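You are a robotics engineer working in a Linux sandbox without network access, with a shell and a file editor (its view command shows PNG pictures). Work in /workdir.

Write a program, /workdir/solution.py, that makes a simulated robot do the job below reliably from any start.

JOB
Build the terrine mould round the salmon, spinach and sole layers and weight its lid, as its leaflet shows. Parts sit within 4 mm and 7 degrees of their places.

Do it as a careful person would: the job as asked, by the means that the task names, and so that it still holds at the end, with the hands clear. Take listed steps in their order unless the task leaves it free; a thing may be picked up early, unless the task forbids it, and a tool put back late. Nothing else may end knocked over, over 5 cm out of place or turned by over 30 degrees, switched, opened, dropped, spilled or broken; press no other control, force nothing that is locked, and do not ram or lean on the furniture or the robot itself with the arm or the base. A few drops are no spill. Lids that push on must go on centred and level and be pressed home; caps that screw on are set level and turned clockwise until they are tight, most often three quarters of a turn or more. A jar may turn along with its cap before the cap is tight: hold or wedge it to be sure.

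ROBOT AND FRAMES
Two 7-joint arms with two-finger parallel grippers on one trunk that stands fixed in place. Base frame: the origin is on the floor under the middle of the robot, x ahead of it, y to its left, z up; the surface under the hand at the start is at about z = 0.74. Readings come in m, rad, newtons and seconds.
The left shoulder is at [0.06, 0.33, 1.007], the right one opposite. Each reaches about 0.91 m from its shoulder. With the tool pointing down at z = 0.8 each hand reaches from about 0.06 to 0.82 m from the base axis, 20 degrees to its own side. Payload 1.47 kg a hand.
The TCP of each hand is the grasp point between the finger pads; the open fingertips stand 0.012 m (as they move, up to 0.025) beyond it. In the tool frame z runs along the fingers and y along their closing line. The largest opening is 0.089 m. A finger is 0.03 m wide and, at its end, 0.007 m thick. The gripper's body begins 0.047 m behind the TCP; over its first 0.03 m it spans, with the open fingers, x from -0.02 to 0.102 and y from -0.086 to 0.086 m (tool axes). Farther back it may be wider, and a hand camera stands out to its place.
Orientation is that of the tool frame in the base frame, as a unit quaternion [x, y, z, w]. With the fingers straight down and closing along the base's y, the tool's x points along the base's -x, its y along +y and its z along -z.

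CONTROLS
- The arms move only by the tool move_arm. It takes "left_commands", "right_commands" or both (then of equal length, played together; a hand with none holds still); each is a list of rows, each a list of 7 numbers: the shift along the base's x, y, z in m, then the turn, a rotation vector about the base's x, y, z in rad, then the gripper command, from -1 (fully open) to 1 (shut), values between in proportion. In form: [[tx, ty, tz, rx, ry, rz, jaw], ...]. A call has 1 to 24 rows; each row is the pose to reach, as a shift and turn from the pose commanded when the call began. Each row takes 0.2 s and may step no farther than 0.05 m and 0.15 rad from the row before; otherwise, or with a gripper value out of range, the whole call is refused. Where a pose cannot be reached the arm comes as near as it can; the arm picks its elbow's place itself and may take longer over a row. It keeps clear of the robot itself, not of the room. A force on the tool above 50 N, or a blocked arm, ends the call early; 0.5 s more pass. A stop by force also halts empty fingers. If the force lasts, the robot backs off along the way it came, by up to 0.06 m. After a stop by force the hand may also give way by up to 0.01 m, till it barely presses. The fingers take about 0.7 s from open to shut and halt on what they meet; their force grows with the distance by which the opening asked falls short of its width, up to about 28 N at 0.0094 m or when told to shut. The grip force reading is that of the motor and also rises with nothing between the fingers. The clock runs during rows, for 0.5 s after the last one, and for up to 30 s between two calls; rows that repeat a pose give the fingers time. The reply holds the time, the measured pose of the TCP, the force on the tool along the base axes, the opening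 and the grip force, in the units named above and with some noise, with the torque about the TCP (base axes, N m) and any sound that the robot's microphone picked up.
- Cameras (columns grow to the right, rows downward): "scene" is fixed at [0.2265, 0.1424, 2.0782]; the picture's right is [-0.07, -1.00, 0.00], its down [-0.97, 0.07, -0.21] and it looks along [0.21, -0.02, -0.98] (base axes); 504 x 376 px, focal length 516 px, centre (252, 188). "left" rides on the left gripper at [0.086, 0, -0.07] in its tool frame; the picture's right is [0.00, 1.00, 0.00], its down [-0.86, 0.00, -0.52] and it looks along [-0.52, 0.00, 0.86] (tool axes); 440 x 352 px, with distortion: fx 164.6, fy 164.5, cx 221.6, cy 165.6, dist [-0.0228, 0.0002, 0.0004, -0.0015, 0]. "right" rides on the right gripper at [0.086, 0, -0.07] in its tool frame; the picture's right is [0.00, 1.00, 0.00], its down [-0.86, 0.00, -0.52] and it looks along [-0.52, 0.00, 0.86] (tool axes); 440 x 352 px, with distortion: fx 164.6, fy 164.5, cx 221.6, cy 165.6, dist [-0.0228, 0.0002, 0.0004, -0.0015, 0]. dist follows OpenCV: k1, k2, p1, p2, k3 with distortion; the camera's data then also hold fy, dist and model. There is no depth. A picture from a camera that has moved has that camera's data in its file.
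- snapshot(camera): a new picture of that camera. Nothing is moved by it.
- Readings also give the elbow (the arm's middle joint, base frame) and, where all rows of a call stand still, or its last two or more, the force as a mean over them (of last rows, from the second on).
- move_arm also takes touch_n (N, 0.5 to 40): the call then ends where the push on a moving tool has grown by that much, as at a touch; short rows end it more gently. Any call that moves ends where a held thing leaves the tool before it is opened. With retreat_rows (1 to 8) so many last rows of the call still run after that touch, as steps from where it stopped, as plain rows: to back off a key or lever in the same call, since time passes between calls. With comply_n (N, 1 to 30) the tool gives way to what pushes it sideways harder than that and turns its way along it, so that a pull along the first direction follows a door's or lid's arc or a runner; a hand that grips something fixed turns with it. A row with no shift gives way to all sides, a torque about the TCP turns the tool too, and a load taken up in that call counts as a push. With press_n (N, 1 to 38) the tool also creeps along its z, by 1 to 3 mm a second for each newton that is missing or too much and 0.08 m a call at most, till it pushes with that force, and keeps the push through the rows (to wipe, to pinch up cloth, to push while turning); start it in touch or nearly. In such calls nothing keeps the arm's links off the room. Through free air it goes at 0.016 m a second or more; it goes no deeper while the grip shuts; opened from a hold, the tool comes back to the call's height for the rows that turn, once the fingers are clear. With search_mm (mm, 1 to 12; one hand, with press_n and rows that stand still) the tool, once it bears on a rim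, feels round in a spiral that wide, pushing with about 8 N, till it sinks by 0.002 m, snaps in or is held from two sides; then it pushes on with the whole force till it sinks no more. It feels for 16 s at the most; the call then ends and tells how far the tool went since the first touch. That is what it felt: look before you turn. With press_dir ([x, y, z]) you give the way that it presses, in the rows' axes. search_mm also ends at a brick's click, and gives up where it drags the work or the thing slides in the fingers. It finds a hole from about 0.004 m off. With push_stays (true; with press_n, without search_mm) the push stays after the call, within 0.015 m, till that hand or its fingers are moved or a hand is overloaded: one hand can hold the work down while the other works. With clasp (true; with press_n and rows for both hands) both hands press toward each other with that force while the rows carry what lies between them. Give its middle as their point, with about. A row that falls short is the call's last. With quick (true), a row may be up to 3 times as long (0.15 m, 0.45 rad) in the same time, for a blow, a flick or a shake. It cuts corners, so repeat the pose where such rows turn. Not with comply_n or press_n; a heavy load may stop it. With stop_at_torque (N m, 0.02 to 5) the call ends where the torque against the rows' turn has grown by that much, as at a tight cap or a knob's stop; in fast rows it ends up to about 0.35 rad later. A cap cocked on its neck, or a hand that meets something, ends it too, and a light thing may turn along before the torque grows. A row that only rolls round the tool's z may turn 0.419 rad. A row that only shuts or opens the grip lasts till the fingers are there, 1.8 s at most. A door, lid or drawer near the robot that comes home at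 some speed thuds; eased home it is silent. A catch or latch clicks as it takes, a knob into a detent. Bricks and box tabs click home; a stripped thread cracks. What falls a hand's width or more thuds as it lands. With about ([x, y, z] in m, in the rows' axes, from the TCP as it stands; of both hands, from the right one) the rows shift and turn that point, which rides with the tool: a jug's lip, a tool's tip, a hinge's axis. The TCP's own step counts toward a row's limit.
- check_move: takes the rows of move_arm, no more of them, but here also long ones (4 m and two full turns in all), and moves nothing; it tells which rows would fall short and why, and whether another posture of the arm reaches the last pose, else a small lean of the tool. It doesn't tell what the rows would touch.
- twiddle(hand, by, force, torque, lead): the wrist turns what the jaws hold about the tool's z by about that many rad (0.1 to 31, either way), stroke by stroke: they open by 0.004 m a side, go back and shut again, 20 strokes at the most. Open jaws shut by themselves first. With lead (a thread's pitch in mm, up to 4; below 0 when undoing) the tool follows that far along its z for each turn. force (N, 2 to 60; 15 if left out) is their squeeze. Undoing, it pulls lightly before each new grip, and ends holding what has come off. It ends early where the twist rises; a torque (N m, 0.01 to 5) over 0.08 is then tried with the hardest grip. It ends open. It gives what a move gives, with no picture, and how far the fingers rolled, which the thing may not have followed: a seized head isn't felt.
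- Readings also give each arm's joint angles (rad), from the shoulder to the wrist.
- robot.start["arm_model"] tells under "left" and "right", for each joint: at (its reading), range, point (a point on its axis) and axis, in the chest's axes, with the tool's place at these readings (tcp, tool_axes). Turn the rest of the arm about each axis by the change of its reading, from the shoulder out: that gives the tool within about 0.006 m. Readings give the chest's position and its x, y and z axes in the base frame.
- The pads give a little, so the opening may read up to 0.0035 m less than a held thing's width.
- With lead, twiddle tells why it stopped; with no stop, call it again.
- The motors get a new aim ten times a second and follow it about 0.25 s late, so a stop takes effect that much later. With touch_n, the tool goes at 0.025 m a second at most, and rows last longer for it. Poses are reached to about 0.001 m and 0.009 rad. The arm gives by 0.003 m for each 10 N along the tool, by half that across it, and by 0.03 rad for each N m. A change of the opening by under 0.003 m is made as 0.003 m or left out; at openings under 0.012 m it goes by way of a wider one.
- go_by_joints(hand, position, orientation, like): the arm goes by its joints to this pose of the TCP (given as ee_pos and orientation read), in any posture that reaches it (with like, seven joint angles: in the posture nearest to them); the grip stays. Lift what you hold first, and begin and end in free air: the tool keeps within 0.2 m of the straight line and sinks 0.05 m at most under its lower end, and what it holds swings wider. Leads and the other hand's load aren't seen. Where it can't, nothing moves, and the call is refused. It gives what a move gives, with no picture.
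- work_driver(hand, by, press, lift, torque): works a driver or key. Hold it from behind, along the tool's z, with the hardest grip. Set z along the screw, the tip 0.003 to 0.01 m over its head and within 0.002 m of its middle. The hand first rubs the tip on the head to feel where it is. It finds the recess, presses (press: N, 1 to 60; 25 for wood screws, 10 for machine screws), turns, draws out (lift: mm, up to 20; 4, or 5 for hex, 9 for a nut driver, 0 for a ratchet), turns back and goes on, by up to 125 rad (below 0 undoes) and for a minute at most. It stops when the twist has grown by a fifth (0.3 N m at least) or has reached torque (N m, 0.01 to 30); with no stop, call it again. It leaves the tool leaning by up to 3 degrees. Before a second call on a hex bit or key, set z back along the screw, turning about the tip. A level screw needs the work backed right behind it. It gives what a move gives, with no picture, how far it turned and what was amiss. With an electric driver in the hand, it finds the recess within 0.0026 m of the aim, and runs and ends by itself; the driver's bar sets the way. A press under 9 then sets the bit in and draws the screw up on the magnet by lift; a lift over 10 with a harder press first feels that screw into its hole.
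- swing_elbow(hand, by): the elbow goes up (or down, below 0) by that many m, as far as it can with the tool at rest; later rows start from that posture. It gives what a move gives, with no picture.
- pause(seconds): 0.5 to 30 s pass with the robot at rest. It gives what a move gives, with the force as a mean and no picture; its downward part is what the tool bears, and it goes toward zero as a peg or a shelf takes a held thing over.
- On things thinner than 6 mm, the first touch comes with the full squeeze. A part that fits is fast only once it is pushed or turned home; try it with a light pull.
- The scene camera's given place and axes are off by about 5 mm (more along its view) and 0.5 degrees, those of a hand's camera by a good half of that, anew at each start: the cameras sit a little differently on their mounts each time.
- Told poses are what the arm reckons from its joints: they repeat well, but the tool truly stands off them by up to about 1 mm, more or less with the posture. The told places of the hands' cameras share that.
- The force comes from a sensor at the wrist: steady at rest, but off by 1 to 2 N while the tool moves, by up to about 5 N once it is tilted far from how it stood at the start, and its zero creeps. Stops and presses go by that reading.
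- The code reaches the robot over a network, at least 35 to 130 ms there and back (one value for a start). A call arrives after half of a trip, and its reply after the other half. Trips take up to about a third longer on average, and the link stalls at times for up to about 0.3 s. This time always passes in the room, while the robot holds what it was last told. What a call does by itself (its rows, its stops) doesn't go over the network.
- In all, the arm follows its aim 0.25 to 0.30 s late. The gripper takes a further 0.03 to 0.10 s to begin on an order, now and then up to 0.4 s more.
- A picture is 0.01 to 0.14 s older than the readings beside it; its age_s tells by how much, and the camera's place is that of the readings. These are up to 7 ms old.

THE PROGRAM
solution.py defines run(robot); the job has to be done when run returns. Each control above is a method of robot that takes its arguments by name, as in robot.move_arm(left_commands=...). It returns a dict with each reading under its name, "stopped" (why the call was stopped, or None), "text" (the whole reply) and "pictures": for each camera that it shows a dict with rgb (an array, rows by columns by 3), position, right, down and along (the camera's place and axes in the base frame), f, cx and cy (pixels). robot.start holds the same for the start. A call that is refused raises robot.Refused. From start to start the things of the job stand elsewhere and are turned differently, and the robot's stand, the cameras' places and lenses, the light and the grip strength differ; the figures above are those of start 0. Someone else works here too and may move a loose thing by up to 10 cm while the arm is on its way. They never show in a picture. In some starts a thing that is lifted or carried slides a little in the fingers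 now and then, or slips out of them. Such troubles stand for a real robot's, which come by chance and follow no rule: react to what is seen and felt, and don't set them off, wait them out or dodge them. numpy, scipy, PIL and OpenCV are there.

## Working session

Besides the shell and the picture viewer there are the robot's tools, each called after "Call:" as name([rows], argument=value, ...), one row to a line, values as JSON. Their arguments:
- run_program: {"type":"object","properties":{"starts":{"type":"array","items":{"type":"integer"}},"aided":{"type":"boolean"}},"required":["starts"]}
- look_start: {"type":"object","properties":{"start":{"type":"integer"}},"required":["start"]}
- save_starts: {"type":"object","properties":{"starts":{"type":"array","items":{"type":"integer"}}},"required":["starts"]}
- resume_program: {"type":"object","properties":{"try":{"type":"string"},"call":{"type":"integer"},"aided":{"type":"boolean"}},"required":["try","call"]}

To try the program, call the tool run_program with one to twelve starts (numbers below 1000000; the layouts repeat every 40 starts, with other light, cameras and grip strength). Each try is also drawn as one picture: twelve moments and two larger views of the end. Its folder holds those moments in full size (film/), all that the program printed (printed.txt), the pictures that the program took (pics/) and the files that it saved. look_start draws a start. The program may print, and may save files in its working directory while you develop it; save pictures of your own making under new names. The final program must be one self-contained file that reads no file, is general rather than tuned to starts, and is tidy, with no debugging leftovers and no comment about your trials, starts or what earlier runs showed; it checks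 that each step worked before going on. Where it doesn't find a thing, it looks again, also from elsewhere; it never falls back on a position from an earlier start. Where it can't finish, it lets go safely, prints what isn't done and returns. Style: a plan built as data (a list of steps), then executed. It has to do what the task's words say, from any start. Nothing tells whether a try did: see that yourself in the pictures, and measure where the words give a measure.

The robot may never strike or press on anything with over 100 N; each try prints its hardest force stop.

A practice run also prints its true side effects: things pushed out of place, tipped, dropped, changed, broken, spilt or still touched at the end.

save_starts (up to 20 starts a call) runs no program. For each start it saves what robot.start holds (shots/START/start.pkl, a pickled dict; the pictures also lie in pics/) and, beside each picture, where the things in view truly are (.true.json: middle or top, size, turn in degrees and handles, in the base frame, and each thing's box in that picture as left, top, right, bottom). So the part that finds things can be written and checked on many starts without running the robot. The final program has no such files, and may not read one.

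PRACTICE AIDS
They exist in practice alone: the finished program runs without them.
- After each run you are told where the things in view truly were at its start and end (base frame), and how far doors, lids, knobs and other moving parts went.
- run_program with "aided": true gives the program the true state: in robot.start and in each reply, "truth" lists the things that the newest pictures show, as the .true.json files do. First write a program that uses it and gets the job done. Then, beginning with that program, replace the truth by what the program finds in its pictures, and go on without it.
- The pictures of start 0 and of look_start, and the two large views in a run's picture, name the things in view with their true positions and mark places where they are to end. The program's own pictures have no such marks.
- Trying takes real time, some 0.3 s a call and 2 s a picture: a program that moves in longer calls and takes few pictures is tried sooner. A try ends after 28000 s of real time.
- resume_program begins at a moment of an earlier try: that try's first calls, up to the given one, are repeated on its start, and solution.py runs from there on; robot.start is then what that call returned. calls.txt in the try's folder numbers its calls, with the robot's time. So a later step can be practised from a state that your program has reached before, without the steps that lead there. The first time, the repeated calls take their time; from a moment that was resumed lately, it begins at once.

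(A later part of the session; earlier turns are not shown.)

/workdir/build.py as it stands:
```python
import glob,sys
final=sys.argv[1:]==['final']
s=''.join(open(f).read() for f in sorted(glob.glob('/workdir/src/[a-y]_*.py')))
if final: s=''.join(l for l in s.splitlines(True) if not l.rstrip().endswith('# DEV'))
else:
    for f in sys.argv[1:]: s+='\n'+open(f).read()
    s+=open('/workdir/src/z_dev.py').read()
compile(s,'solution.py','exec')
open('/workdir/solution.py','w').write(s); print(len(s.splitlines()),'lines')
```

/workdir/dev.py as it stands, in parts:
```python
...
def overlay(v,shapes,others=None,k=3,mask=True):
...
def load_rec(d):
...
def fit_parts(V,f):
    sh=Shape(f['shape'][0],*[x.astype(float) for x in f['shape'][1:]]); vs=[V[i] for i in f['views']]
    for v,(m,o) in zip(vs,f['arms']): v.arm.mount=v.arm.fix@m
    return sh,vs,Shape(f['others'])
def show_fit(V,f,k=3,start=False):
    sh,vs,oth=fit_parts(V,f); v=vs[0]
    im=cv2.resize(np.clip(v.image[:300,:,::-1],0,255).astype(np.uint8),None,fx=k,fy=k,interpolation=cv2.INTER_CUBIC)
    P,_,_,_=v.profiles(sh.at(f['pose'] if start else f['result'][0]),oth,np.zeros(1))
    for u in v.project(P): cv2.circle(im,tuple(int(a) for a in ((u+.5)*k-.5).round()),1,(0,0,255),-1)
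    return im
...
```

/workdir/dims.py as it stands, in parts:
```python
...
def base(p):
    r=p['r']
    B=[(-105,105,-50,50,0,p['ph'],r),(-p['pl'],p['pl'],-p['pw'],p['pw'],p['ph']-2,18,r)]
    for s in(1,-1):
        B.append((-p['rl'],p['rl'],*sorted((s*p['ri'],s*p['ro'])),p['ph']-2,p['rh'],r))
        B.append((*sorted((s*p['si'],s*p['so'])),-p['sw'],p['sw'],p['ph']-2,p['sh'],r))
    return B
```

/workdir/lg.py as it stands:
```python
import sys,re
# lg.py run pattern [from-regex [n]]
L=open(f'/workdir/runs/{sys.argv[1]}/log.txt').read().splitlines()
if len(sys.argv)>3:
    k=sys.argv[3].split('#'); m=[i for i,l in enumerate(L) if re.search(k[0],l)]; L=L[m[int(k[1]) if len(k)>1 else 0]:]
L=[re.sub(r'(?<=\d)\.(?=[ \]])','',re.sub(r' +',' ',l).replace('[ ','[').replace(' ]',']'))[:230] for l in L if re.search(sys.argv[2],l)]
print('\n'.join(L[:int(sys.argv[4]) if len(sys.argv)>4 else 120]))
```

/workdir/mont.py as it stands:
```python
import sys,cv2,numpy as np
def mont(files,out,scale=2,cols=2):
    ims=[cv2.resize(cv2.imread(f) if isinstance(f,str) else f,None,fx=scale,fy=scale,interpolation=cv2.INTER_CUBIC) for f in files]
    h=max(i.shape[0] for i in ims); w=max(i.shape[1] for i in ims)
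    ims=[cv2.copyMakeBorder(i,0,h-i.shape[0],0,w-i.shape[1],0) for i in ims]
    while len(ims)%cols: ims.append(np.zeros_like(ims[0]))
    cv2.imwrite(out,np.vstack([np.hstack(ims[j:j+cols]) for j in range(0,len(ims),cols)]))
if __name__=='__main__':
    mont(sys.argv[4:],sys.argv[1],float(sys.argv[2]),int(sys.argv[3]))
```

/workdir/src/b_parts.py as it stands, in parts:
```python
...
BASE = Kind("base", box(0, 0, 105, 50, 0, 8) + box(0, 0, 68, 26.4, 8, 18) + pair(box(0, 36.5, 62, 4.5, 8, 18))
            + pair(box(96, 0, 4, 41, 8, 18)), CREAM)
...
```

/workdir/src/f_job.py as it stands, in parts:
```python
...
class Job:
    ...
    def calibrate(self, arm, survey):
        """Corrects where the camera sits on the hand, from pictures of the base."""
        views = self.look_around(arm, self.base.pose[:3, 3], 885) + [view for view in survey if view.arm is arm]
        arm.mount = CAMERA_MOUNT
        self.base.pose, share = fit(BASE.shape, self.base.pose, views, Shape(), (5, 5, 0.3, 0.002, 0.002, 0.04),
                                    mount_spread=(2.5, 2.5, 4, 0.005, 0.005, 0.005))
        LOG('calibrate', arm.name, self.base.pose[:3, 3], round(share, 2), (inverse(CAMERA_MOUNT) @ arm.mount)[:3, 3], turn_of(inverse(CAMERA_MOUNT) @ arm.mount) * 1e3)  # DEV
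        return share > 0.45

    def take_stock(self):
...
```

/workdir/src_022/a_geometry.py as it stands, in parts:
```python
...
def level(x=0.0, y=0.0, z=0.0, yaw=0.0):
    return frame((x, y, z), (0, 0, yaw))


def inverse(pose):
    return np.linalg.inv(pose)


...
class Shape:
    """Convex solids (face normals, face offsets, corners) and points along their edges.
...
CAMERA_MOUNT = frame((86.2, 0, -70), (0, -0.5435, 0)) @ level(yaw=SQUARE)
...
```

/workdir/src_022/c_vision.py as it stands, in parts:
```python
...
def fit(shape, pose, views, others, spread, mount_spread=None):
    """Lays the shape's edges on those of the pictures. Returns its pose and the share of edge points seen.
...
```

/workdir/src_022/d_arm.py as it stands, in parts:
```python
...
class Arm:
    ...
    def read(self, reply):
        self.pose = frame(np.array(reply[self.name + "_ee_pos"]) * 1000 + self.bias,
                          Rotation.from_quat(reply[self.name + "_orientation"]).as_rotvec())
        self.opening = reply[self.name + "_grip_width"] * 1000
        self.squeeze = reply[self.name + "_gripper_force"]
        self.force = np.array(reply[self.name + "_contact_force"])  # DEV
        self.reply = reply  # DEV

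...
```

```bash
cd /workdir && python3 - <<'E'
def sub(p,a,b):
    s=open(p).read(); assert s.count(a)==1,(p,a,s.count(a)); open(p,'w').write(s.replace(a,b))
sub('src/f_job.py',"""        arm.mount = CAMERA_MOUNT
        self.base.pose, share = fit(BASE.shape, self.base.pose, views, Shape(), (5, 5, 0.3, 0.002, 0.002, 0.04),
                                    mount_spread=(2.5, 2.5, 4, 0.005, 0.005, 0.005))
""","""        matches = []
        for shift in ((0, 0), (4, 0), (-4, 0), (0, 4), (0, -4)):
            arm.mount = CAMERA_MOUNT
            pose, share = fit(BASE.shape, self.base.pose @ level(*shift), views, Shape(), (5, 5, 0.3, 0.002, 0.002, 0.04),
                              mount_spread=(2.5, 2.5, 4, 0.005, 0.005, 0.005))
            matches.append((pose, share, arm.mount))
        self.base.pose, share, arm.mount = max(matches, key=lambda match: match[1])
""")
sub('src/f_job.py',"return share > 0.45\n","return share > 0.55\n")
E
python3 build.py
f(){ python3 lg.py $1 'CHOOSE|TROUBLE|^locate|INSPECT|look|heard|entry|seat|load' "$2" $3 | cut -c1-150 | awk '/look/{printf "%s ",$2; next}{print}'; echo; }
f 023_start101 'CHOOSE end' 150; f 023_start62 'CHOOSE clamp' 60; python3 lg.py 023_start53 'weight' | grep -v cand | cut -c1-140
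```

```text
1295 lines
CHOOSE end wall [631.6 316.9 748.3] [-74.5 0 8] left cost 1.1 tilt 5 depth 23 lean 0.0 at [0 0 74]
57 58 59 60 load end wall 0.5 0.39/0.18
61 load end wall 0.5 0.43/0.15
entry 74 (0, 0) None height 70.2
seat False height 12.2
62 63 INSPECT end wall 0.87 [1 -0.1 -0.2 2.7] -5.0 0.93/0.63
CHOOSE end wall [625.1 227.1 749] [74.5 0 8] left cost 1.1 tilt 5 depth 23 lean 0.0 at [0 0 74]
64 65 66 TROUBLE the left arm was stopped: stopped in row 4 (left hand): the held thing left the tool; the commanded pose is now the measured one
67 68 69 70 71 72 locate end wall [670.7 201.5 758.4] tilt 90 -99 0.78
CHOOSE end wall [707.3 195.8 758.1] [74.5 0 8] left cost 9.4 tilt -5 depth 7 lean 0.0 at [-28 2 37]
CHOOSE end wall [707.3 195.8 758.1] [74.5 0 8] right cost 24.6 tilt 40 depth 15 lean 0.0 at [14 0 74]
73 74 75 76 77 78 79 load end wall 14.5 0.12/0.10
80 load end wall 14.5 0.11/0.09
entry 74 (0, 0) None height 70.5
seat True height 61.5
TROUBLE the end wall sticks
81 82 83 84 85 86 locate end wall [678.4 223.7 761.4] tilt 90 -2 0.9
CHOOSE end wall [679.4 260.7 761.4] [74.5 0 8] left cost 2.8 tilt 0 depth 12 lean 0.0 at [0 2 8]
CHOOSE end wall [679.4 260.7 761.4] [74.5 0 8] right cost 3.3 tilt -40 depth 23 lean 0.0 at [0 0 74]
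87 88 89 90 TROUBLE the end wall is not where it was
91 92 93 94 95 96 locate end wall [676.4 220.3 761.7] tilt 90 -177 0.9
97 98 99 100 101 102 locate end wall [675.7 222.4 750.3] tilt 89 -177 0.41
103 104 105 locate end wall [676.5 220.3 762.1] tilt 90 -177 0.9
CHOOSE end wall [678.6 183.4 761.7] [74.5 0 8] left cost 3.7 tilt 0 depth 12 lean 0.0 at [0 2 -2]
CHOOSE end wall [678.6 183.4 761.7] [74.5 0 8] right cost 6.2 tilt 35 depth 23 lean 0.0 at [0 0 74]
106 107 108 109 110 111 112 load end wall -0.5 0.30/0.23
113 load end wall -0.5 0.29/0.15
entry 74 (0, 0) None height 70.2
seat False height 11.8
114 115 INSPECT end wall 0.91 [0.6 0.4 0.1 4.1] 0.0 0.68/0.52
CHOOSE clamp [502.7 165.5 740.7] [-74.5 0 60] right cost 0.1 tilt 0 depth 21 lean 0 at [0 0 34]
116 117 118 119 load clamp -0.5 0.45/0.29
120 load clamp 0.0 0.51/0.28
entry 22 (0, 0) None height 18.5
seat True height -0.0
121 122 INSPECT clamp 0.91 [0.3 0.3 -0.4 5.2] -1.0 1.22/0.56
CHOOSE clamp [475.6 369.4 740.4] [74.5 0 60] left cost 0.1 tilt 0 depth 21 lean 0 at [0 0 34]
123 124 125 126 load clamp -0.5 0.51/0.37
127 load clamp 0.0 0.51/0.21
entry 22 (0, 0) None height 18.7
seat True height 0.0
128 129 INSPECT clamp 0.89 [-0 -0.2 0.4 3.6] 0.0 1.35/0.53
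CHOOSE lid [548.7 38.5 740.5] [0 0 69] left cost 0.2 tilt 0 depth 24 lean 0.0 at [0 0 38]
130 131 132 133 load lid 0.0 0.68/0.25
134 load lid 0.0 0.78/0.29
entry 25 (0, 0) False height 19.6
135 load lid 0.0 0.79/0.47
entry 13 (0, 0) None height 8.8
seat True height -1.0
136 137 INSPECT lid 0.87 [-0.7 1.1 -0.3 7.9] 0.0 1.54/0.85
CHOOSE weight [838.3 -53.3 740] [37.5 0 79] right cost 4.2 tilt 35 depth 23 lean 0.0 at [0 0 30]
138 139 140 141 load weight 0.5 0.74/0.60
142 load weight -0.5 0.68/0.48
entry 20 (0, 0) None height 16.7
seat True height -0.1
143 144 INSPECT weight 0.76 [-1.2 0.2 -0.4 0.2] -1.0 1.01/0.64
CHOOSE weight [827.9 110.9 739.9] [-37.5 0 79] left cost 7.4 tilt 20 depth 23 lean 0.0 at [0 0 30]
145 146 147 148 load weight 0.0 0.78/0.17

CHOOSE clamp [407.7 144.1 740.8] [-74.5 0 60] left cost 0.1 tilt 0 depth 21 lean 0 at [0 0 34]
65 66 67 68 load clamp -0.5 0.50/0.32
69 load clamp -0.5 0.57/0.24
entry 22 (0, 0) None height 18.8
seat True height -0.4
70 71 INSPECT clamp 0.91 [0.2 0.1 0.3 3.6] -1.0 1.33/0.85
CHOOSE clamp [651.4 420.8 739.8] [74.5 0 60] left cost 3.3 tilt -5 depth 21 lean 0 at [0 0 34]
72 73 74 75 load clamp -2.0 0.24/0.22
76 load clamp 11.5 0.39/0.33
entry 22 (0, 0) None height 18.7
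seat True height 7.4
77 78 INSPECT clamp 0.33 [0.3 3.3 15.9 16.4] -16.0 0.76/0.59
TROUBLE the clamp is not seen in its place
79 80 81 82 83 84 locate clamp [715.6 112.2 746.1] tilt 90 -98 0.58
CHOOSE clamp [732.4 109.9 746.3] [74.5 0 60] left cost 2.7 tilt 0 depth 10 lean 0.0 at [0 6 24]
CHOOSE clamp [732.4 109.9 746.3] [74.5 0 60] right cost 0.1 tilt 0 depth 21 lean 0 at [0 0 34]
85 86 87 88 89 90 91 load clamp -0.5 0.36/0.31
92 load clamp -1.0 0.40/0.28
entry 22 (0, 0) None height 18.4
seat True height 0.8
93 94 INSPECT clamp 0.87 [0.6 -0.1 0.8 8.4] -1.0 1.23/0.48
CHOOSE lid [476.8 2 740.6] [0 0 69] left cost 0.0 tilt 0 depth 24 lean 0.0 at [0 0 38]
95 96 97 98 load lid -0.5 0.71/0.23
99 load lid 0.0 0.77/0.30
entry 25 (0, 0) False height 18.6

locate weight [762.3 -187.4 754.8] tilt 0 0 0.75
locate weight [761.6 54.1 754.9] tilt 0 15 0.67
CHOOSE weight [762.3 -187.4 739.8] [-37.5 0 79] right cost 0.6 tilt -5 depth 23 lean 0.0 at [0 0 30]
sight weight [762.2 -187.8 739.6] [-0.1 -0.3 -0.1] [-0.1 -0.4 -0] 0.96
sight weight [762.3 -187.8 739.5] [0 -0 -0.1] [-0.1 -0.4 -0] 0.02
TROUBLE the weight is not where it was
locate weight [757.3 -108.1 754.3] tilt 0 15 0.68
CHOOSE weight [757.3 -108 740.1] [-37.5 0 79] right cost 2.9 tilt 25 depth 23 lean 0.0 at [0 0 30]
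sight weight [756.6 -108.1 739.9] [-0.7 -0 -0.2] [2.8 25.1 0] 1.0
sight weight [756.3 -108.2 739.2] [-0.3 -0.1 -0.7] [-1.1 15.6 0] 0.99
load weight 0.0 0.79/0.15
load weight 0.5 0.74/0.27
INSPECT weight 0.83 [-1.2 -0.1 -0.7 0.4] 0.0 0.99/0.75
CHOOSE weight [761.6 54.1 739.9] [37.5 0 79] left cost 2.9 tilt 25 depth 23 lean 0.0 at [0 0 30]
sight weight [762.4 53.9 739.9] [0.7 -0.2 -0] [-0 0.3 -0] 1.0
sight weight [762.4 53.9 739.6] [0 -0 -0.3] [0.1 0.8 -0] 0.93
load weight 0.5 0.84/0.23
load weight 0.5 0.80/0.26
INSPECT weight 0.87 [-1.2 -0.6 -0.2 4.6] 0.0 1.01/0.74
```

```bash
cd /workdir && python3 lg.py 023_start62 'clamp' | head -16 | cut -c1-150; python3 lg.py 023_start62 '.' 'CHOOSE clamp#1' 48 | grep -v ' off ' | cut -c1-150; python3 - <<'E'
from dev import *
V,F=load_rec('023_start62')
ks=[k for k,f in enumerate(F) if f['who']=='sight' and f['views'] in ([72],[73])]
ims=[show_fit(V,F[k],2) for k in (ks[0],ks[-1])]+[overlay(V[i],[],k=2,mask=False) for i in (74,75,76,77)]
mont(ims,'v/a.png',.7,3)
E
```

```text
 candidate 0 clamp [407.7 144.1 757.8] tilt 0 0.0 0.4 0.81 0.64
 candidate 1 clamp [651.5 420.7 756.8] tilt 1 0.0 0.17 0.71 0.45
 candidate 2 clamp [408.3 143.7 759.9] tilt 177 0.0 0.14 0.36 0.22
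 candidate 3 clamp [383.9 131.5 756.8] tilt 2 0.0 0.1 0.23 0.12
locate clamp [407.7 144.1 757.8] tilt 0 25 0.64
 candidate 0 clamp [651.5 420.7 756.8] tilt 1 0.0 0.17 0.71 0.45
 candidate 1 clamp [403.6 149.8 757.4] tilt 2 0.0 0.15 0.34 0.15
 candidate 2 clamp [403.5 149 759.3] tilt 177 0.0 0.08 0.31 0.14
 candidate 3 clamp [651.5 417 760.7] tilt 178 0.0 0.07 0.45 0.24
locate clamp [651.5 420.7 756.8] tilt 1 98 0.45
CHOOSE clamp [407.7 144.1 740.8] [-74.5 0 60] left cost 0.1 tilt 0 depth 21 lean 0 at [0 0 34]
sight clamp [407.8 143.8 740.3] [0.1 -0.3 -0.5] [4.9 0.2 -1.5] 1.0
sight clamp [407.9 143.8 740] [0.1 -0 -0.2] [-0.3 -2.4 1.3] 0.87
load clamp -0.5 0.50/0.32
load clamp -0.5 0.57/0.24
INSPECT clamp 0.91 [0.2 0.1 0.3 3.6] -1.0 1.33/0.85
CHOOSE clamp [651.4 420.8 739.8] [74.5 0 60] left cost 3.3 tilt -5 depth 21 lean 0 at [0 0 34]
 move l 2 [514.4 16.9 883.2] err [0.1 -0.3 0.1] [2 0 0] F [0.5 -0.2 0] w 31.6/0.0 t 457.3 
 move l 4 [514.4 16.9 944.9] err [0.7 -0.1 0.1] [2 -2 0] F [0.5 0.1 0] w 31.6/0.1 t 458.7 
 joints l [659.9 362.1 945] err [1.1 0.8 -0.5] q [-0.1 0.5 -0 1.5 0.1 1.2 1.6] t 460.8 
 move l 5 [659.9 362.1 838.9] err [-0.5 -0.2 0.8] [1 3 -2] F [0.5 -0.2 0.1] w 31.6/0.1 t 462.5 
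 look 72 fit# 125
sight clamp [650.8 422.9 738.9] [-0.6 2.1 -0.9] [-7.5 -2.9 -0.5] 0.68
 move l 3 [650.8 423.9 838] err [0 0 0.1] [-4 1 3] F [0.3 0.1 0] w 31.6/0.1 t 463.8 
 move l 4 [650.8 423.9 805] err [0.3 -0.8 -0.3] [-2 0 3] F [0.3 0.1 0.2] w 31.6/0.1 t 465.2 
 look 73 fit# 127
sight clamp [650.8 423.1 737.5] [0 0.2 -1.4] [-22.4 -3.8 -0.4] 0.53
 move l 10 [650.6 425 779.6] err [-0.3 0.3 0.5] [-2 -4 1] F [0.3 -0.1 0] w 31.6/0.0 t 468.0 
 move l 4 [650.6 424.9 776.6] err [-0.4 0.1 0.3] [-1 -2 2] F [0.3 -0.1 0.1] w 31.6/0.1 t 469.4 
 move l 2 [650.6 424.9 776.6] err [-0.4 0.2 0.3] [-4 -2 2] F [0.3 -0.2 0.2] w 11.9/26.9 t 470.8 
 look 74 fit# 129
slip [-0.4 -0.4 -0.6] [2.5 -2.3 -2.5] w 11.9/26.9
 move l 4 [650.3 425.2 797] err [-0.4 0.3 0.2] [1 0 0] F [0.4 -0.1 -0.3] w 11.9/27.3 t 472.4 
 move l 5 [650.3 425.2 886.8] err [-0.4 0 0.1] [1 0 0] F [0.4 0.1 -0.2] w 11.9/27.4 t 474.0 
 move l 20 [620.9 261.8 886.9] err [-0.3 0.4 -0.4] [1 3 0] F [0.3 0.1 -0.1] w 11.6/26.7 t 478.6 
 move l 20 [591.5 98.4 887] err [0.4 0.3 0.1] [-5 3 2] F [0.7 0.1 -0.3] w 11.6/27.0 t 483.2 
 move l 2 [590 90.2 887] err [0.2 0 0.4] [-3 1 0] F [0.7 -0.1 -0.3] w 11.6/27.2 t 484.2 
 look 75 fit# 129
load clamp -2.0 0.24/0.22
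mould [589.8 15.9 740.4] [0.2 0.1 0] [0.2 -0.5 3.3] 0.74
guide [-0.1 0.7 -0.2 7.3] 0.75
guide [-0.3 0 -0.1 2.7] 0.74
 move l 6 [589.4 90.4 868.1] err [-0 0.1 -0.2] [5 0 -2] F [0.6 0 -0.1] w 11.6/26.8 t 486.7 
 look 76 fit# 132
load clamp 11.5 0.39/0.33
mould [589.8 15.7 739.9] [-0.2 0 -0.5] [-0.6 0.5 -0.5] 0.75
guide [-0 0.6 -0.2 7.2] 0.79
guide [-0.4 -0.1 -0.2 2.9] 0.8
 move l 7 [589.4 90.2 876.1] err [-0.1 0.1 -0.3] [-3 2 0] F [0.8 -0.1 -0.2] w 11.6/27.0 t 489.3 
 move l 11 [589.4 90.2 869.6] err [-0.4 0 0.2] [-3 2 0] F [0.4 0 -0.2] w 11.6/26.8 t 492.1 
entry 22 (0, 0) None height 18.7
 move l 7 [589.4 90.2 854.1] err [0.2 -0.3 4.4] [-3 2 0] F [0.9 0 0.6] w 11.6/26.5 t 494.0 stopped in row 6 (left hand): TOUCH; the c
seat True height 7.4
 move l 2 [589.4 90.2 858.5] err [0.2 -0.3 -0] [-3 2 0] F [0.6 0 0.1] w 23.5/0.0 t 495.2 
 move l 5 [589.4 90.3 883.5] err [-0.1 -0.1 0.1] [-3 2 0] F [0.5 0 0.1] w 23.5/0.1 t 496.8 
 move l 3 [589.5 90.4 918.5] err [-0.3 -0.2 -0.2] [-3 2 0] F [0.6 0 0] w 23.5/0.1 t 498.0 
 look 77 fit# 135
 move l 20 [534.1 35.9 898.5] err [-0.2 -0.3 -0.5] [4 4 1] F [0.5 0.4 0.1] w 23.5/0.1 t 502.7 
```

View /workdir/v/a.png

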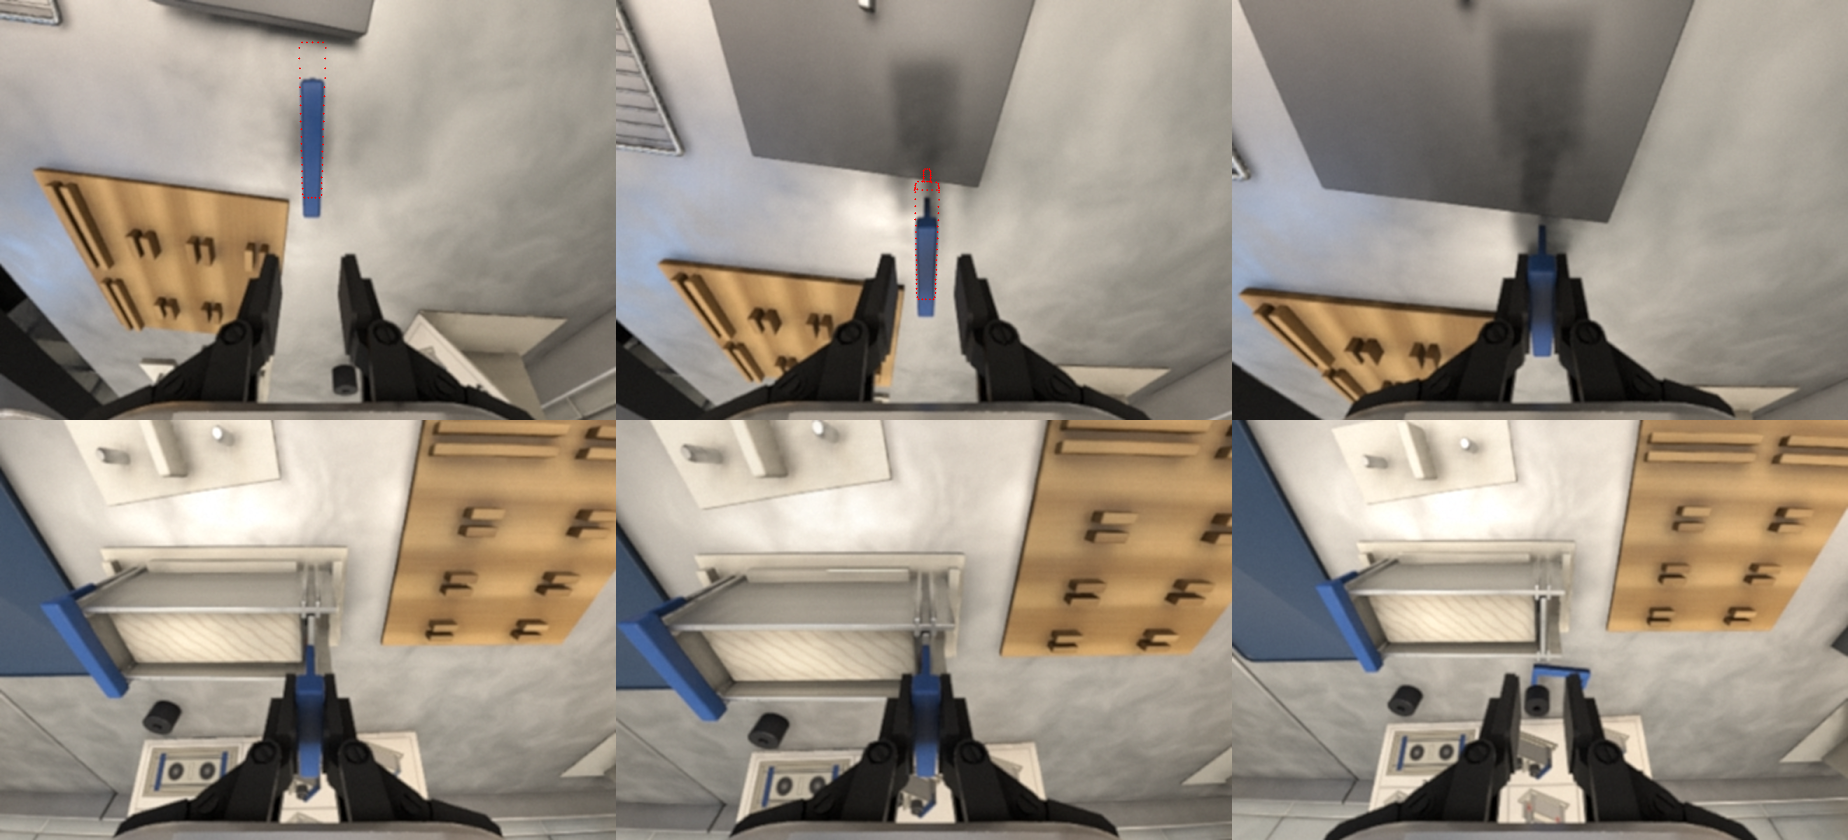

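```bash
cd /workdir && cat > c2.py <<'E'
from dev import *
import os
def name(sh):
    n=len(sh.solids); e=np.ptp(sh.places,axis=0)
    return {9:'long',3:'clamp',4:'lid'}.get(n) or ('end' if e[2]>70 or e[0]==52 else 'weight' if e[2]>25 else 'layer')
def one(d):
    V,F=load_rec(d); out=[]
    for k,f in enumerate(F):
        if f['who']=='sight' and f['spread'][0]==4:
            sh,vs,oth=fit_parts(V,f)
            res=[fit(sh,f['pose']@level(dx),vs,oth,f['spread']) for dx in (0,-11,11,-22,22)]
            g=F[k+2] if k+2<len(F) and F[k+2]['who']=='sight' else f
            ref=g['result'][0]
            out.append((d,f['views'][0],name(sh),[(s,(inverse(ref)@p)[0,3]) for p,s in res]))
    return out
if __name__=='__main__':
    from multiprocessing import Pool
    ds=sorted(os.path.basename(p) for r in sys.argv[1:] for p in glob.glob(f'runs/{r}_*'))
    pickle.dump(sum(Pool(2).map(one,ds,1),[]),open('c2.pkl','wb'))
E
OMP_NUM_THREADS=1 timeout 570 python3 c2.py 023 022 019 016; python3 - <<'E'
import pickle,numpy as np,collections
R=pickle.load(open('/workdir/c2.pkl','rb')); print(len(R))
S=collections.defaultdict(list)
for d,v,n,res in R:
    s0,x0=res[0]
    wrong=[s for s,x in res if abs(x-x0)>3]
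    S[n].append((s0,s0-max(wrong,default=0)))
    if wrong and max(wrong)>s0-0.04: print(d,v,n,' '.join(f'{s:.2f}/{x:.1f}' for s,x in res))
for n,v in S.items(): v=np.array(v); print(n,len(v),np.percentile(v[:,0],[0,2,10,50]).round(2),np.percentile(v[:,1],[0,2,10,50]).round(2))
E
```

```text
599
016_start13 19 layer 0.53/-0.3 0.54/-9.4 0.50/15.6 0.54/-14.4 0.52/15.7
016_start13 51 end 0.57/-0.0 0.44/-19.5 0.69/14.2 0.54/-19.6 0.55/23.6
016_start15 19 layer 0.63/-0.4 0.61/-10.3 0.57/14.8 0.58/-15.5 0.58/14.8
016_start15 51 end 0.52/0.1 0.51/-0.1 0.37/9.9 0.48/-18.6 0.42/19.2
016_start15 79 lid 0.54/0.5 0.50/-7.5 0.54/0.6 0.36/-22.4 0.39/16.4
016_start16 51 end 0.66/-0.0 0.82/-0.3 0.65/10.3 0.71/-25.7 0.59/19.9
016_start6 19 layer 0.55/0.2 0.55/-9.5 0.52/15.7 0.50/-14.6 0.52/15.8
016_start6 51 end 0.55/-0.0 0.61/-0.2 0.63/13.8 0.54/-19.4 0.49/24.2
016_start6 58 end 0.55/0.0 0.58/-0.2 0.54/12.9 0.44/-21.2 0.52/23.8
016_start7 42 long 0.87/-0.0 0.84/-1.5 0.84/4.4 0.75/-13.2 0.64/22.1
016_start7 60 end 0.42/-0.9 0.40/-17.7 0.37/3.1 0.40/-20.1 0.37/19.7
016_start7 67 end 0.45/0.1 0.51/-12.4 0.51/8.3 0.41/-15.0 0.23/24.3
016_start7 77 end 0.39/0.0 0.40/-9.5 0.42/7.2 0.25/-21.7 0.24/14.1
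016_start7 90 end 0.68/0.1 0.57/-5.6 0.71/8.7 0.55/-23.7 0.60/22.2
016_start8 19 layer 0.58/0.2 0.51/-15.3 0.57/15.6 0.53/-15.4 0.53/15.7
019_start17 33 long 0.88/-0.1 0.87/-0.6 0.67/8.5 0.84/-3.3 0.60/11.5
019_start23 65 end 0.67/0.1 0.76/-0.2 0.68/12.9 0.44/-20.1 0.65/22.7
019_start23 72 end 0.59/0.0 0.63/-0.5 0.61/17.0 0.44/-21.7 0.63/17.9
019_start24 60 long 0.84/0.1 0.83/-0.3 0.66/8.6 0.84/-19.2 0.63/19.7
019_start25 66 end 0.76/-0.1 0.53/-20.0 0.72/10.3 0.57/-20.4 0.66/16.9
019_start25 73 end 0.91/0.1 0.96/-3.2 0.94/3.8 0.67/-16.3 0.63/21.9
019_start28 33 long 0.50/-0.3 0.58/-16.2 0.45/11.0 0.59/-16.7 0.41/22.9
019_start28 41 long 0.37/0.0 0.47/-14.8 0.34/10.0 0.50/-23.6 0.39/20.3
019_start28 67 end 0.54/0.0 0.50/-8.8 0.54/9.8 0.54/-19.8 0.37/25.8
019_start28 75 end 0.73/0.1 0.59/-2.4 0.70/3.4 0.60/-25.3 0.55/25.5
019_start28 88 end 0.55/-0.1 0.54/-29.1 0.50/5.6 0.48/-29.3 0.44/15.9
019_start28 105 end 0.58/0.0 0.52/-1.7 0.60/3.5 0.60/-20.9 0.53/19.4
019_start31 19 layer 0.64/-0.8 0.59/-11.0 0.62/9.1 0.52/-16.4 0.59/15.0
019_start8 51 end 0.64/-0.0 0.67/-0.1 0.63/14.1 0.54/-26.0 0.50/23.2
022_start61 42 long 0.82/0.1 0.82/0.1 0.80/8.8 0.49/-21.7 0.77/19.6
022_start68 51 end 0.75/-0.1 0.70/-20.0 0.66/2.3 0.67/-20.1 0.77/19.0
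022_start73 19 layer 0.50/0.2 0.52/-9.6 0.49/15.3 0.49/-14.7 0.49/15.4
022_start76 67 end 0.67/-0.0 0.54/-20.1 0.65/14.2 0.57/-20.3 0.69/19.1
022_start78 58 end 0.68/0.0 0.64/-17.6 0.51/14.1 0.63/-17.8 0.60/14.5
022_start78 67 end 0.53/0.0 0.41/-3.2 0.46/11.3 0.57/-22.5 0.51/22.1
023_start101 57 end 0.55/-0.0 0.47/-20.1 0.55/0.2 0.44/-20.2 0.60/21.7
023_start118 51 end 0.76/-0.1 0.69/-0.2 0.77/13.0 0.60/-19.9 0.63/21.7
023_start118 58 end 0.65/0.1 0.62/-0.1 0.62/0.1 0.70/-34.5 0.53/21.2
023_start122 65 clamp 0.89/-0.1 0.75/-4.0 0.91/2.1 0.43/-24.3 0.87/21.8
023_start44 58 end 0.60/0.0 0.61/-0.3 0.70/0.2 0.57/-23.6 0.47/21.2
023_start56 51 end 0.61/-0.0 0.57/-11.8 0.59/0.8 0.57/-25.1 0.56/19.9
023_start56 58 end 0.73/0.0 0.67/-0.1 0.71/13.3 0.41/-20.2 0.75/21.9
023_start62 72 clamp 0.70/-0.2 0.98/-14.9 0.62/7.5 0.98/-16.0 0.56/19.7
023_start70 51 end 0.64/0.0 0.70/-0.0 0.70/0.2 0.63/-26.1 0.55/23.1
023_start82 12 layer 0.79/-0.0 0.62/-13.6 0.79/0.0 0.57/-39.6 0.99/17.1
023_start82 29 layer 0.79/0.1 0.78/-5.1 0.96/11.0 0.60/-24.2 0.66/23.3
023_start82 46 layer 0.66/0.1 0.59/-5.3 0.92/10.7 0.49/-20.8 0.61/21.7
023_start82 80 layer 0.83/-0.2 0.83/-5.1 0.99/11.0 0.63/-19.7 0.84/25.4
023_start82 97 layer 0.67/0.2 0.64/-4.7 0.99/10.8 0.62/-15.7 0.62/22.7
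023_start82 114 layer 0.67/-0.0 0.84/-5.1 0.98/11.0 0.50/-29.0 0.63/22.6
023_start82 131 layer 0.72/-0.2 0.74/-2.9 0.68/10.9 0.68/-12.4 0.59/26.4
023_start82 148 layer 0.66/-0.2 0.66/-5.0 0.97/9.4 0.47/-18.5 0.75/23.3
023_start82 165 layer 0.83/-0.3 0.49/-6.8 1.00/11.3 0.52/-23.7 0.57/27.5
layer 164 [0.5  0.55 0.63 0.99] [-0.32 -0.24  0.04  0.15]
long 97 [0.37 0.65 0.76 0.89] [-0.13 -0.01  0.07  0.14]
end 105 [0.39 0.46 0.57 0.76] [-0.13 -0.06 -0.03  0.1 ]
clamp 90 [0.7  0.77 0.89 1.  ] [-0.28  0.05  0.26  0.38]
lid 44 [0.54 0.58 0.63 0.71] [0.04 0.05 0.09 0.16]
weight 99 [0.5  0.66 0.81 0.95] [0.21 0.47 0.53 0.71]
```

```bash
cd /workdir && python3 - <<'E'
from dev import *
ims=[]
for d,i in (('016_start13',19),('022_start73',19),('016_start6',19),('016_start13',51),('023_start101',57),('016_start15',79)):
    V,F=load_rec(d)
    k=[k for k,f in enumerate(F) if f['who']=='sight' and f['views']==[i]][0]
    ims.append(show_fit(V,F[k],2))
mont(ims,'v/a.png',.7,3)
E
```

```text
(no output)
```

View /workdir/v/a.png

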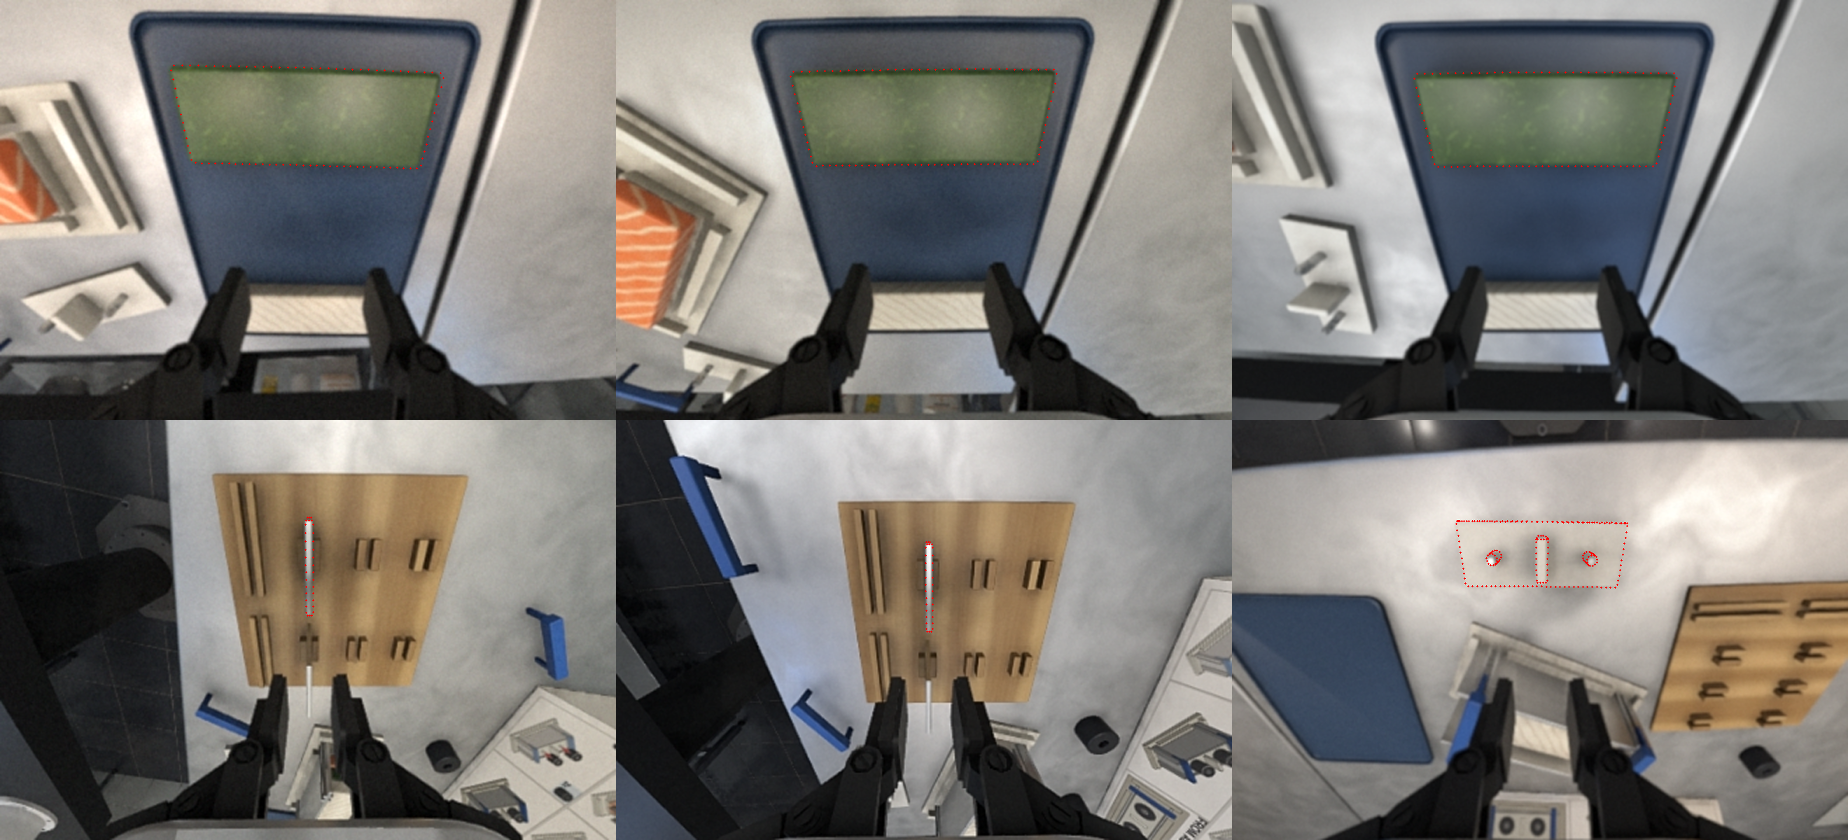

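```bash
cd /workdir && python3 - <<'E'
import glob,re,collections,numpy as np
S=collections.defaultdict(list)
for p in sorted(glob.glob('runs/0*/log.txt')):
    r=p.split('/')[1]
    if r[:3] not in('016','019','022','023') or r in('023_start82','019_start28','016_start7'): continue
    n=0
    for l in open(p):
        if l.startswith('CHOOSE'): n=0
        if l.startswith('sight'):
            n+=1; S[('sight',min(n,2),re.match(r'sight ([a-z ]+)',l)[1])].append((float(l.split()[-1]),r))
        if l.startswith('mould'): S[('mould',)].append((float(l.split()[-1]),r))
        m=re.match(r'INSPECT ([a-z ]+) ([\d.]+)',l)
        if m: S[('inspect',m[1])].append((float(m[2]),r))
        m=re.match(r'locate ([a-z ]+)',l)
        if m: S[('locate',m[1])].append((float(l.split()[-1]),r))
for k in sorted(S):
    v=sorted(S[k]); print(k,len(v),' '.join(f'{s}'+(f'({r[1:].replace("_start","/")})' if i<2 else '') for i,(s,r) in enumerate(v[:6])),'med',v[len(v)//2][0])
E
```

```text
('inspect', 'clamp') 89 0.33(23/62) 0.66(23/54) 0.71 0.72 0.73 0.73 med 0.86
('inspect', 'end wall') 92 0.74(16/13) 0.74(19/22) 0.74 0.75 0.76 0.76 med 0.91
('inspect', 'lid') 43 0.65(23/48) 0.66(19/31) 0.72 0.73 0.73 0.74 med 0.82
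('inspect', 'long wall') 136 0.57(16/14) 0.61(16/16) 0.63 0.63 0.63 0.63 med 0.71
('inspect', 'salmon layer') 45 0.74(23/66) 0.76(16/3) 0.76 0.76 0.79 0.79 med 0.84
('inspect', 'sole layer') 48 0.47(19/17) 0.56(23/66) 0.57 0.57 0.58 0.59 med 0.68
('inspect', 'spinach layer') 48 0.51(19/23) 0.62(19/26) 0.65 0.65 0.65 0.65 med 0.78
('inspect', 'weight') 89 0.42(19/22) 0.51(19/22) 0.53 0.55 0.57 0.58 med 0.74
('locate', 'base ') 11 0.2(16/16) 0.22(16/1) 0.22 0.24 0.24 0.25 med 0.25
('locate', 'clamp ') 92 0.24(16/10) 0.25(16/1) 0.26 0.26 0.26 0.28 med 0.63
('locate', 'end wall ') 6 0.41(23/101) 0.61(22/78) 0.78 0.9 0.9 0.9 med 0.9
('locate', 'lid ') 46 0.17(16/3) 0.18(16/10) 0.19 0.2 0.2 0.22 med 0.6
('locate', 'rack ') 45 0.24(16/10) 0.24(16/3) 0.25 0.26 0.26 0.27 med 0.41
('locate', 'salmon layer ') 50 0.27(16/11) 0.28(16/14) 0.28 0.31 0.32 0.33 med 0.58
('locate', 'sole layer ') 47 0.27(16/10) 0.35(16/14) 0.38 0.38 0.41 0.42 med 0.6
('locate', 'spinach layer ') 45 0.23(16/14) 0.25(16/15) 0.27 0.29 0.3 0.32 med 0.57
('locate', 'tray ') 45 0.37(16/14) 0.38(16/11) 0.38 0.38 0.38 0.39 med 0.43
('locate', 'weight ') 103 0.33(16/14) 0.34(16/10) 0.34 0.36 0.36 0.38 med 0.65
('mould',) 1915 0.46(19/17) 0.46(19/30) 0.47 0.48 0.48 0.48 med 0.7
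('sight', 1, 'clamp ') 90 0.68(23/62) 0.68(23/66) 0.82 0.84 0.84 0.85 med 1.0
('sight', 1, 'end wall ') 96 0.52(16/15) 0.55(16/6) 0.55 0.57 0.58 0.59 med 0.76
('sight', 1, 'lid ') 44 0.53(16/15) 0.58(19/30) 0.59 0.6 0.61 0.62 med 0.71
('sight', 1, 'long wall ') 91 0.67(16/15) 0.69(16/14) 0.71 0.72 0.76 0.76 med 0.88
('sight', 1, 'salmon layer ') 50 0.95(19/24) 0.98(16/15) 0.98 0.98 0.98 0.98 med 0.99
('sight', 1, 'sole layer ') 50 0.86(22/60) 0.86(23/66) 0.88 0.98 0.99 0.99 med 1.0
('sight', 1, 'spinach layer ') 48 0.53(22/73) 0.54(16/13) 0.57 0.58 0.58 0.58 med 0.67
('sight', 1, 'weight ') 99 0.53(16/16) 0.59(19/22) 0.69 0.7 0.7 0.7 med 0.96
('sight', 2, 'clamp ') 96 0.53(23/62) 0.7(23/70) 0.72 0.74 0.75 0.78 med 0.93
('sight', 2, 'end wall ') 101 0.38(23/101) 0.41(23/101) 0.56 0.57 0.57 0.57 med 0.72
('sight', 2, 'lid ') 44 0.65(16/4) 0.68(23/44) 0.75 0.76 0.76 0.76 med 0.84
('sight', 2, 'long wall ') 91 0.65(19/25) 0.67(19/27) 0.68 0.69 0.7 0.71 med 0.77
('sight', 2, 'salmon layer ') 50 0.7(22/68) 0.73(23/62) 0.78 0.79 0.83 0.83 med 0.92
('sight', 2, 'sole layer ') 50 0.1(19/25) 0.75(22/60) 0.77 0.78 0.78 0.9 med 0.99
('sight', 2, 'spinach layer ') 48 0.53(22/58) 0.56(19/24) 0.59 0.65 0.65 0.66 med 0.8
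('sight', 2, 'weight ') 99 0.02(23/53) 0.05(19/19) 0.43 0.48 0.51 0.52 med 0.78
```

```bash
cd /workdir && cat > c3.py <<'E'
from dev import *
import os
def one(d):
    V,F=load_rec(d); out=[]; rng=np.random.default_rng(1)
    for k,f in enumerate(F):
        if f['who']=='sight_mould' and f['spread'][0]==3 and len(f['views'])==1:
            sh,vs,oth=fit_parts(V,f)
            for _ in range(3):
                a=rng.uniform(0,7); r=rng.uniform(20,100)
                p,s=fit(sh,level(r*np.cos(a),r*np.sin(a))@f['pose']@level(yaw=rng.normal()*.05),vs,oth,f['spread'])
                out.append((f['result'][1],s,np.linalg.norm((p-f['result'][0])[:2,3])))
    return out
if __name__=='__main__':
    from multiprocessing import Pool
    ds=sorted(os.path.basename(p) for r in sys.argv[1:] for p in glob.glob(f'runs/{r}_*'))
    R=np.array(sum(Pool(2).map(one,ds,1),[]))
    print(len(R),'true',np.percentile(R[:,0],[0,1,10,50]),'moved',np.percentile(R[R[:,2]>3,1],[50,75,90,95,99,100]))
E
OMP_NUM_THREADS=1 timeout 570 python3 c3.py 022 023; grep -h -B12 -A3 'TROUBLE the mould' runs/0*/log.txt | grep -E '^mould|TROUBLE' | head
```

```text
831 true [0.51 0.51 0.6  0.71] moved [0.18 0.23 0.3  0.37 0.56 0.63]
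```

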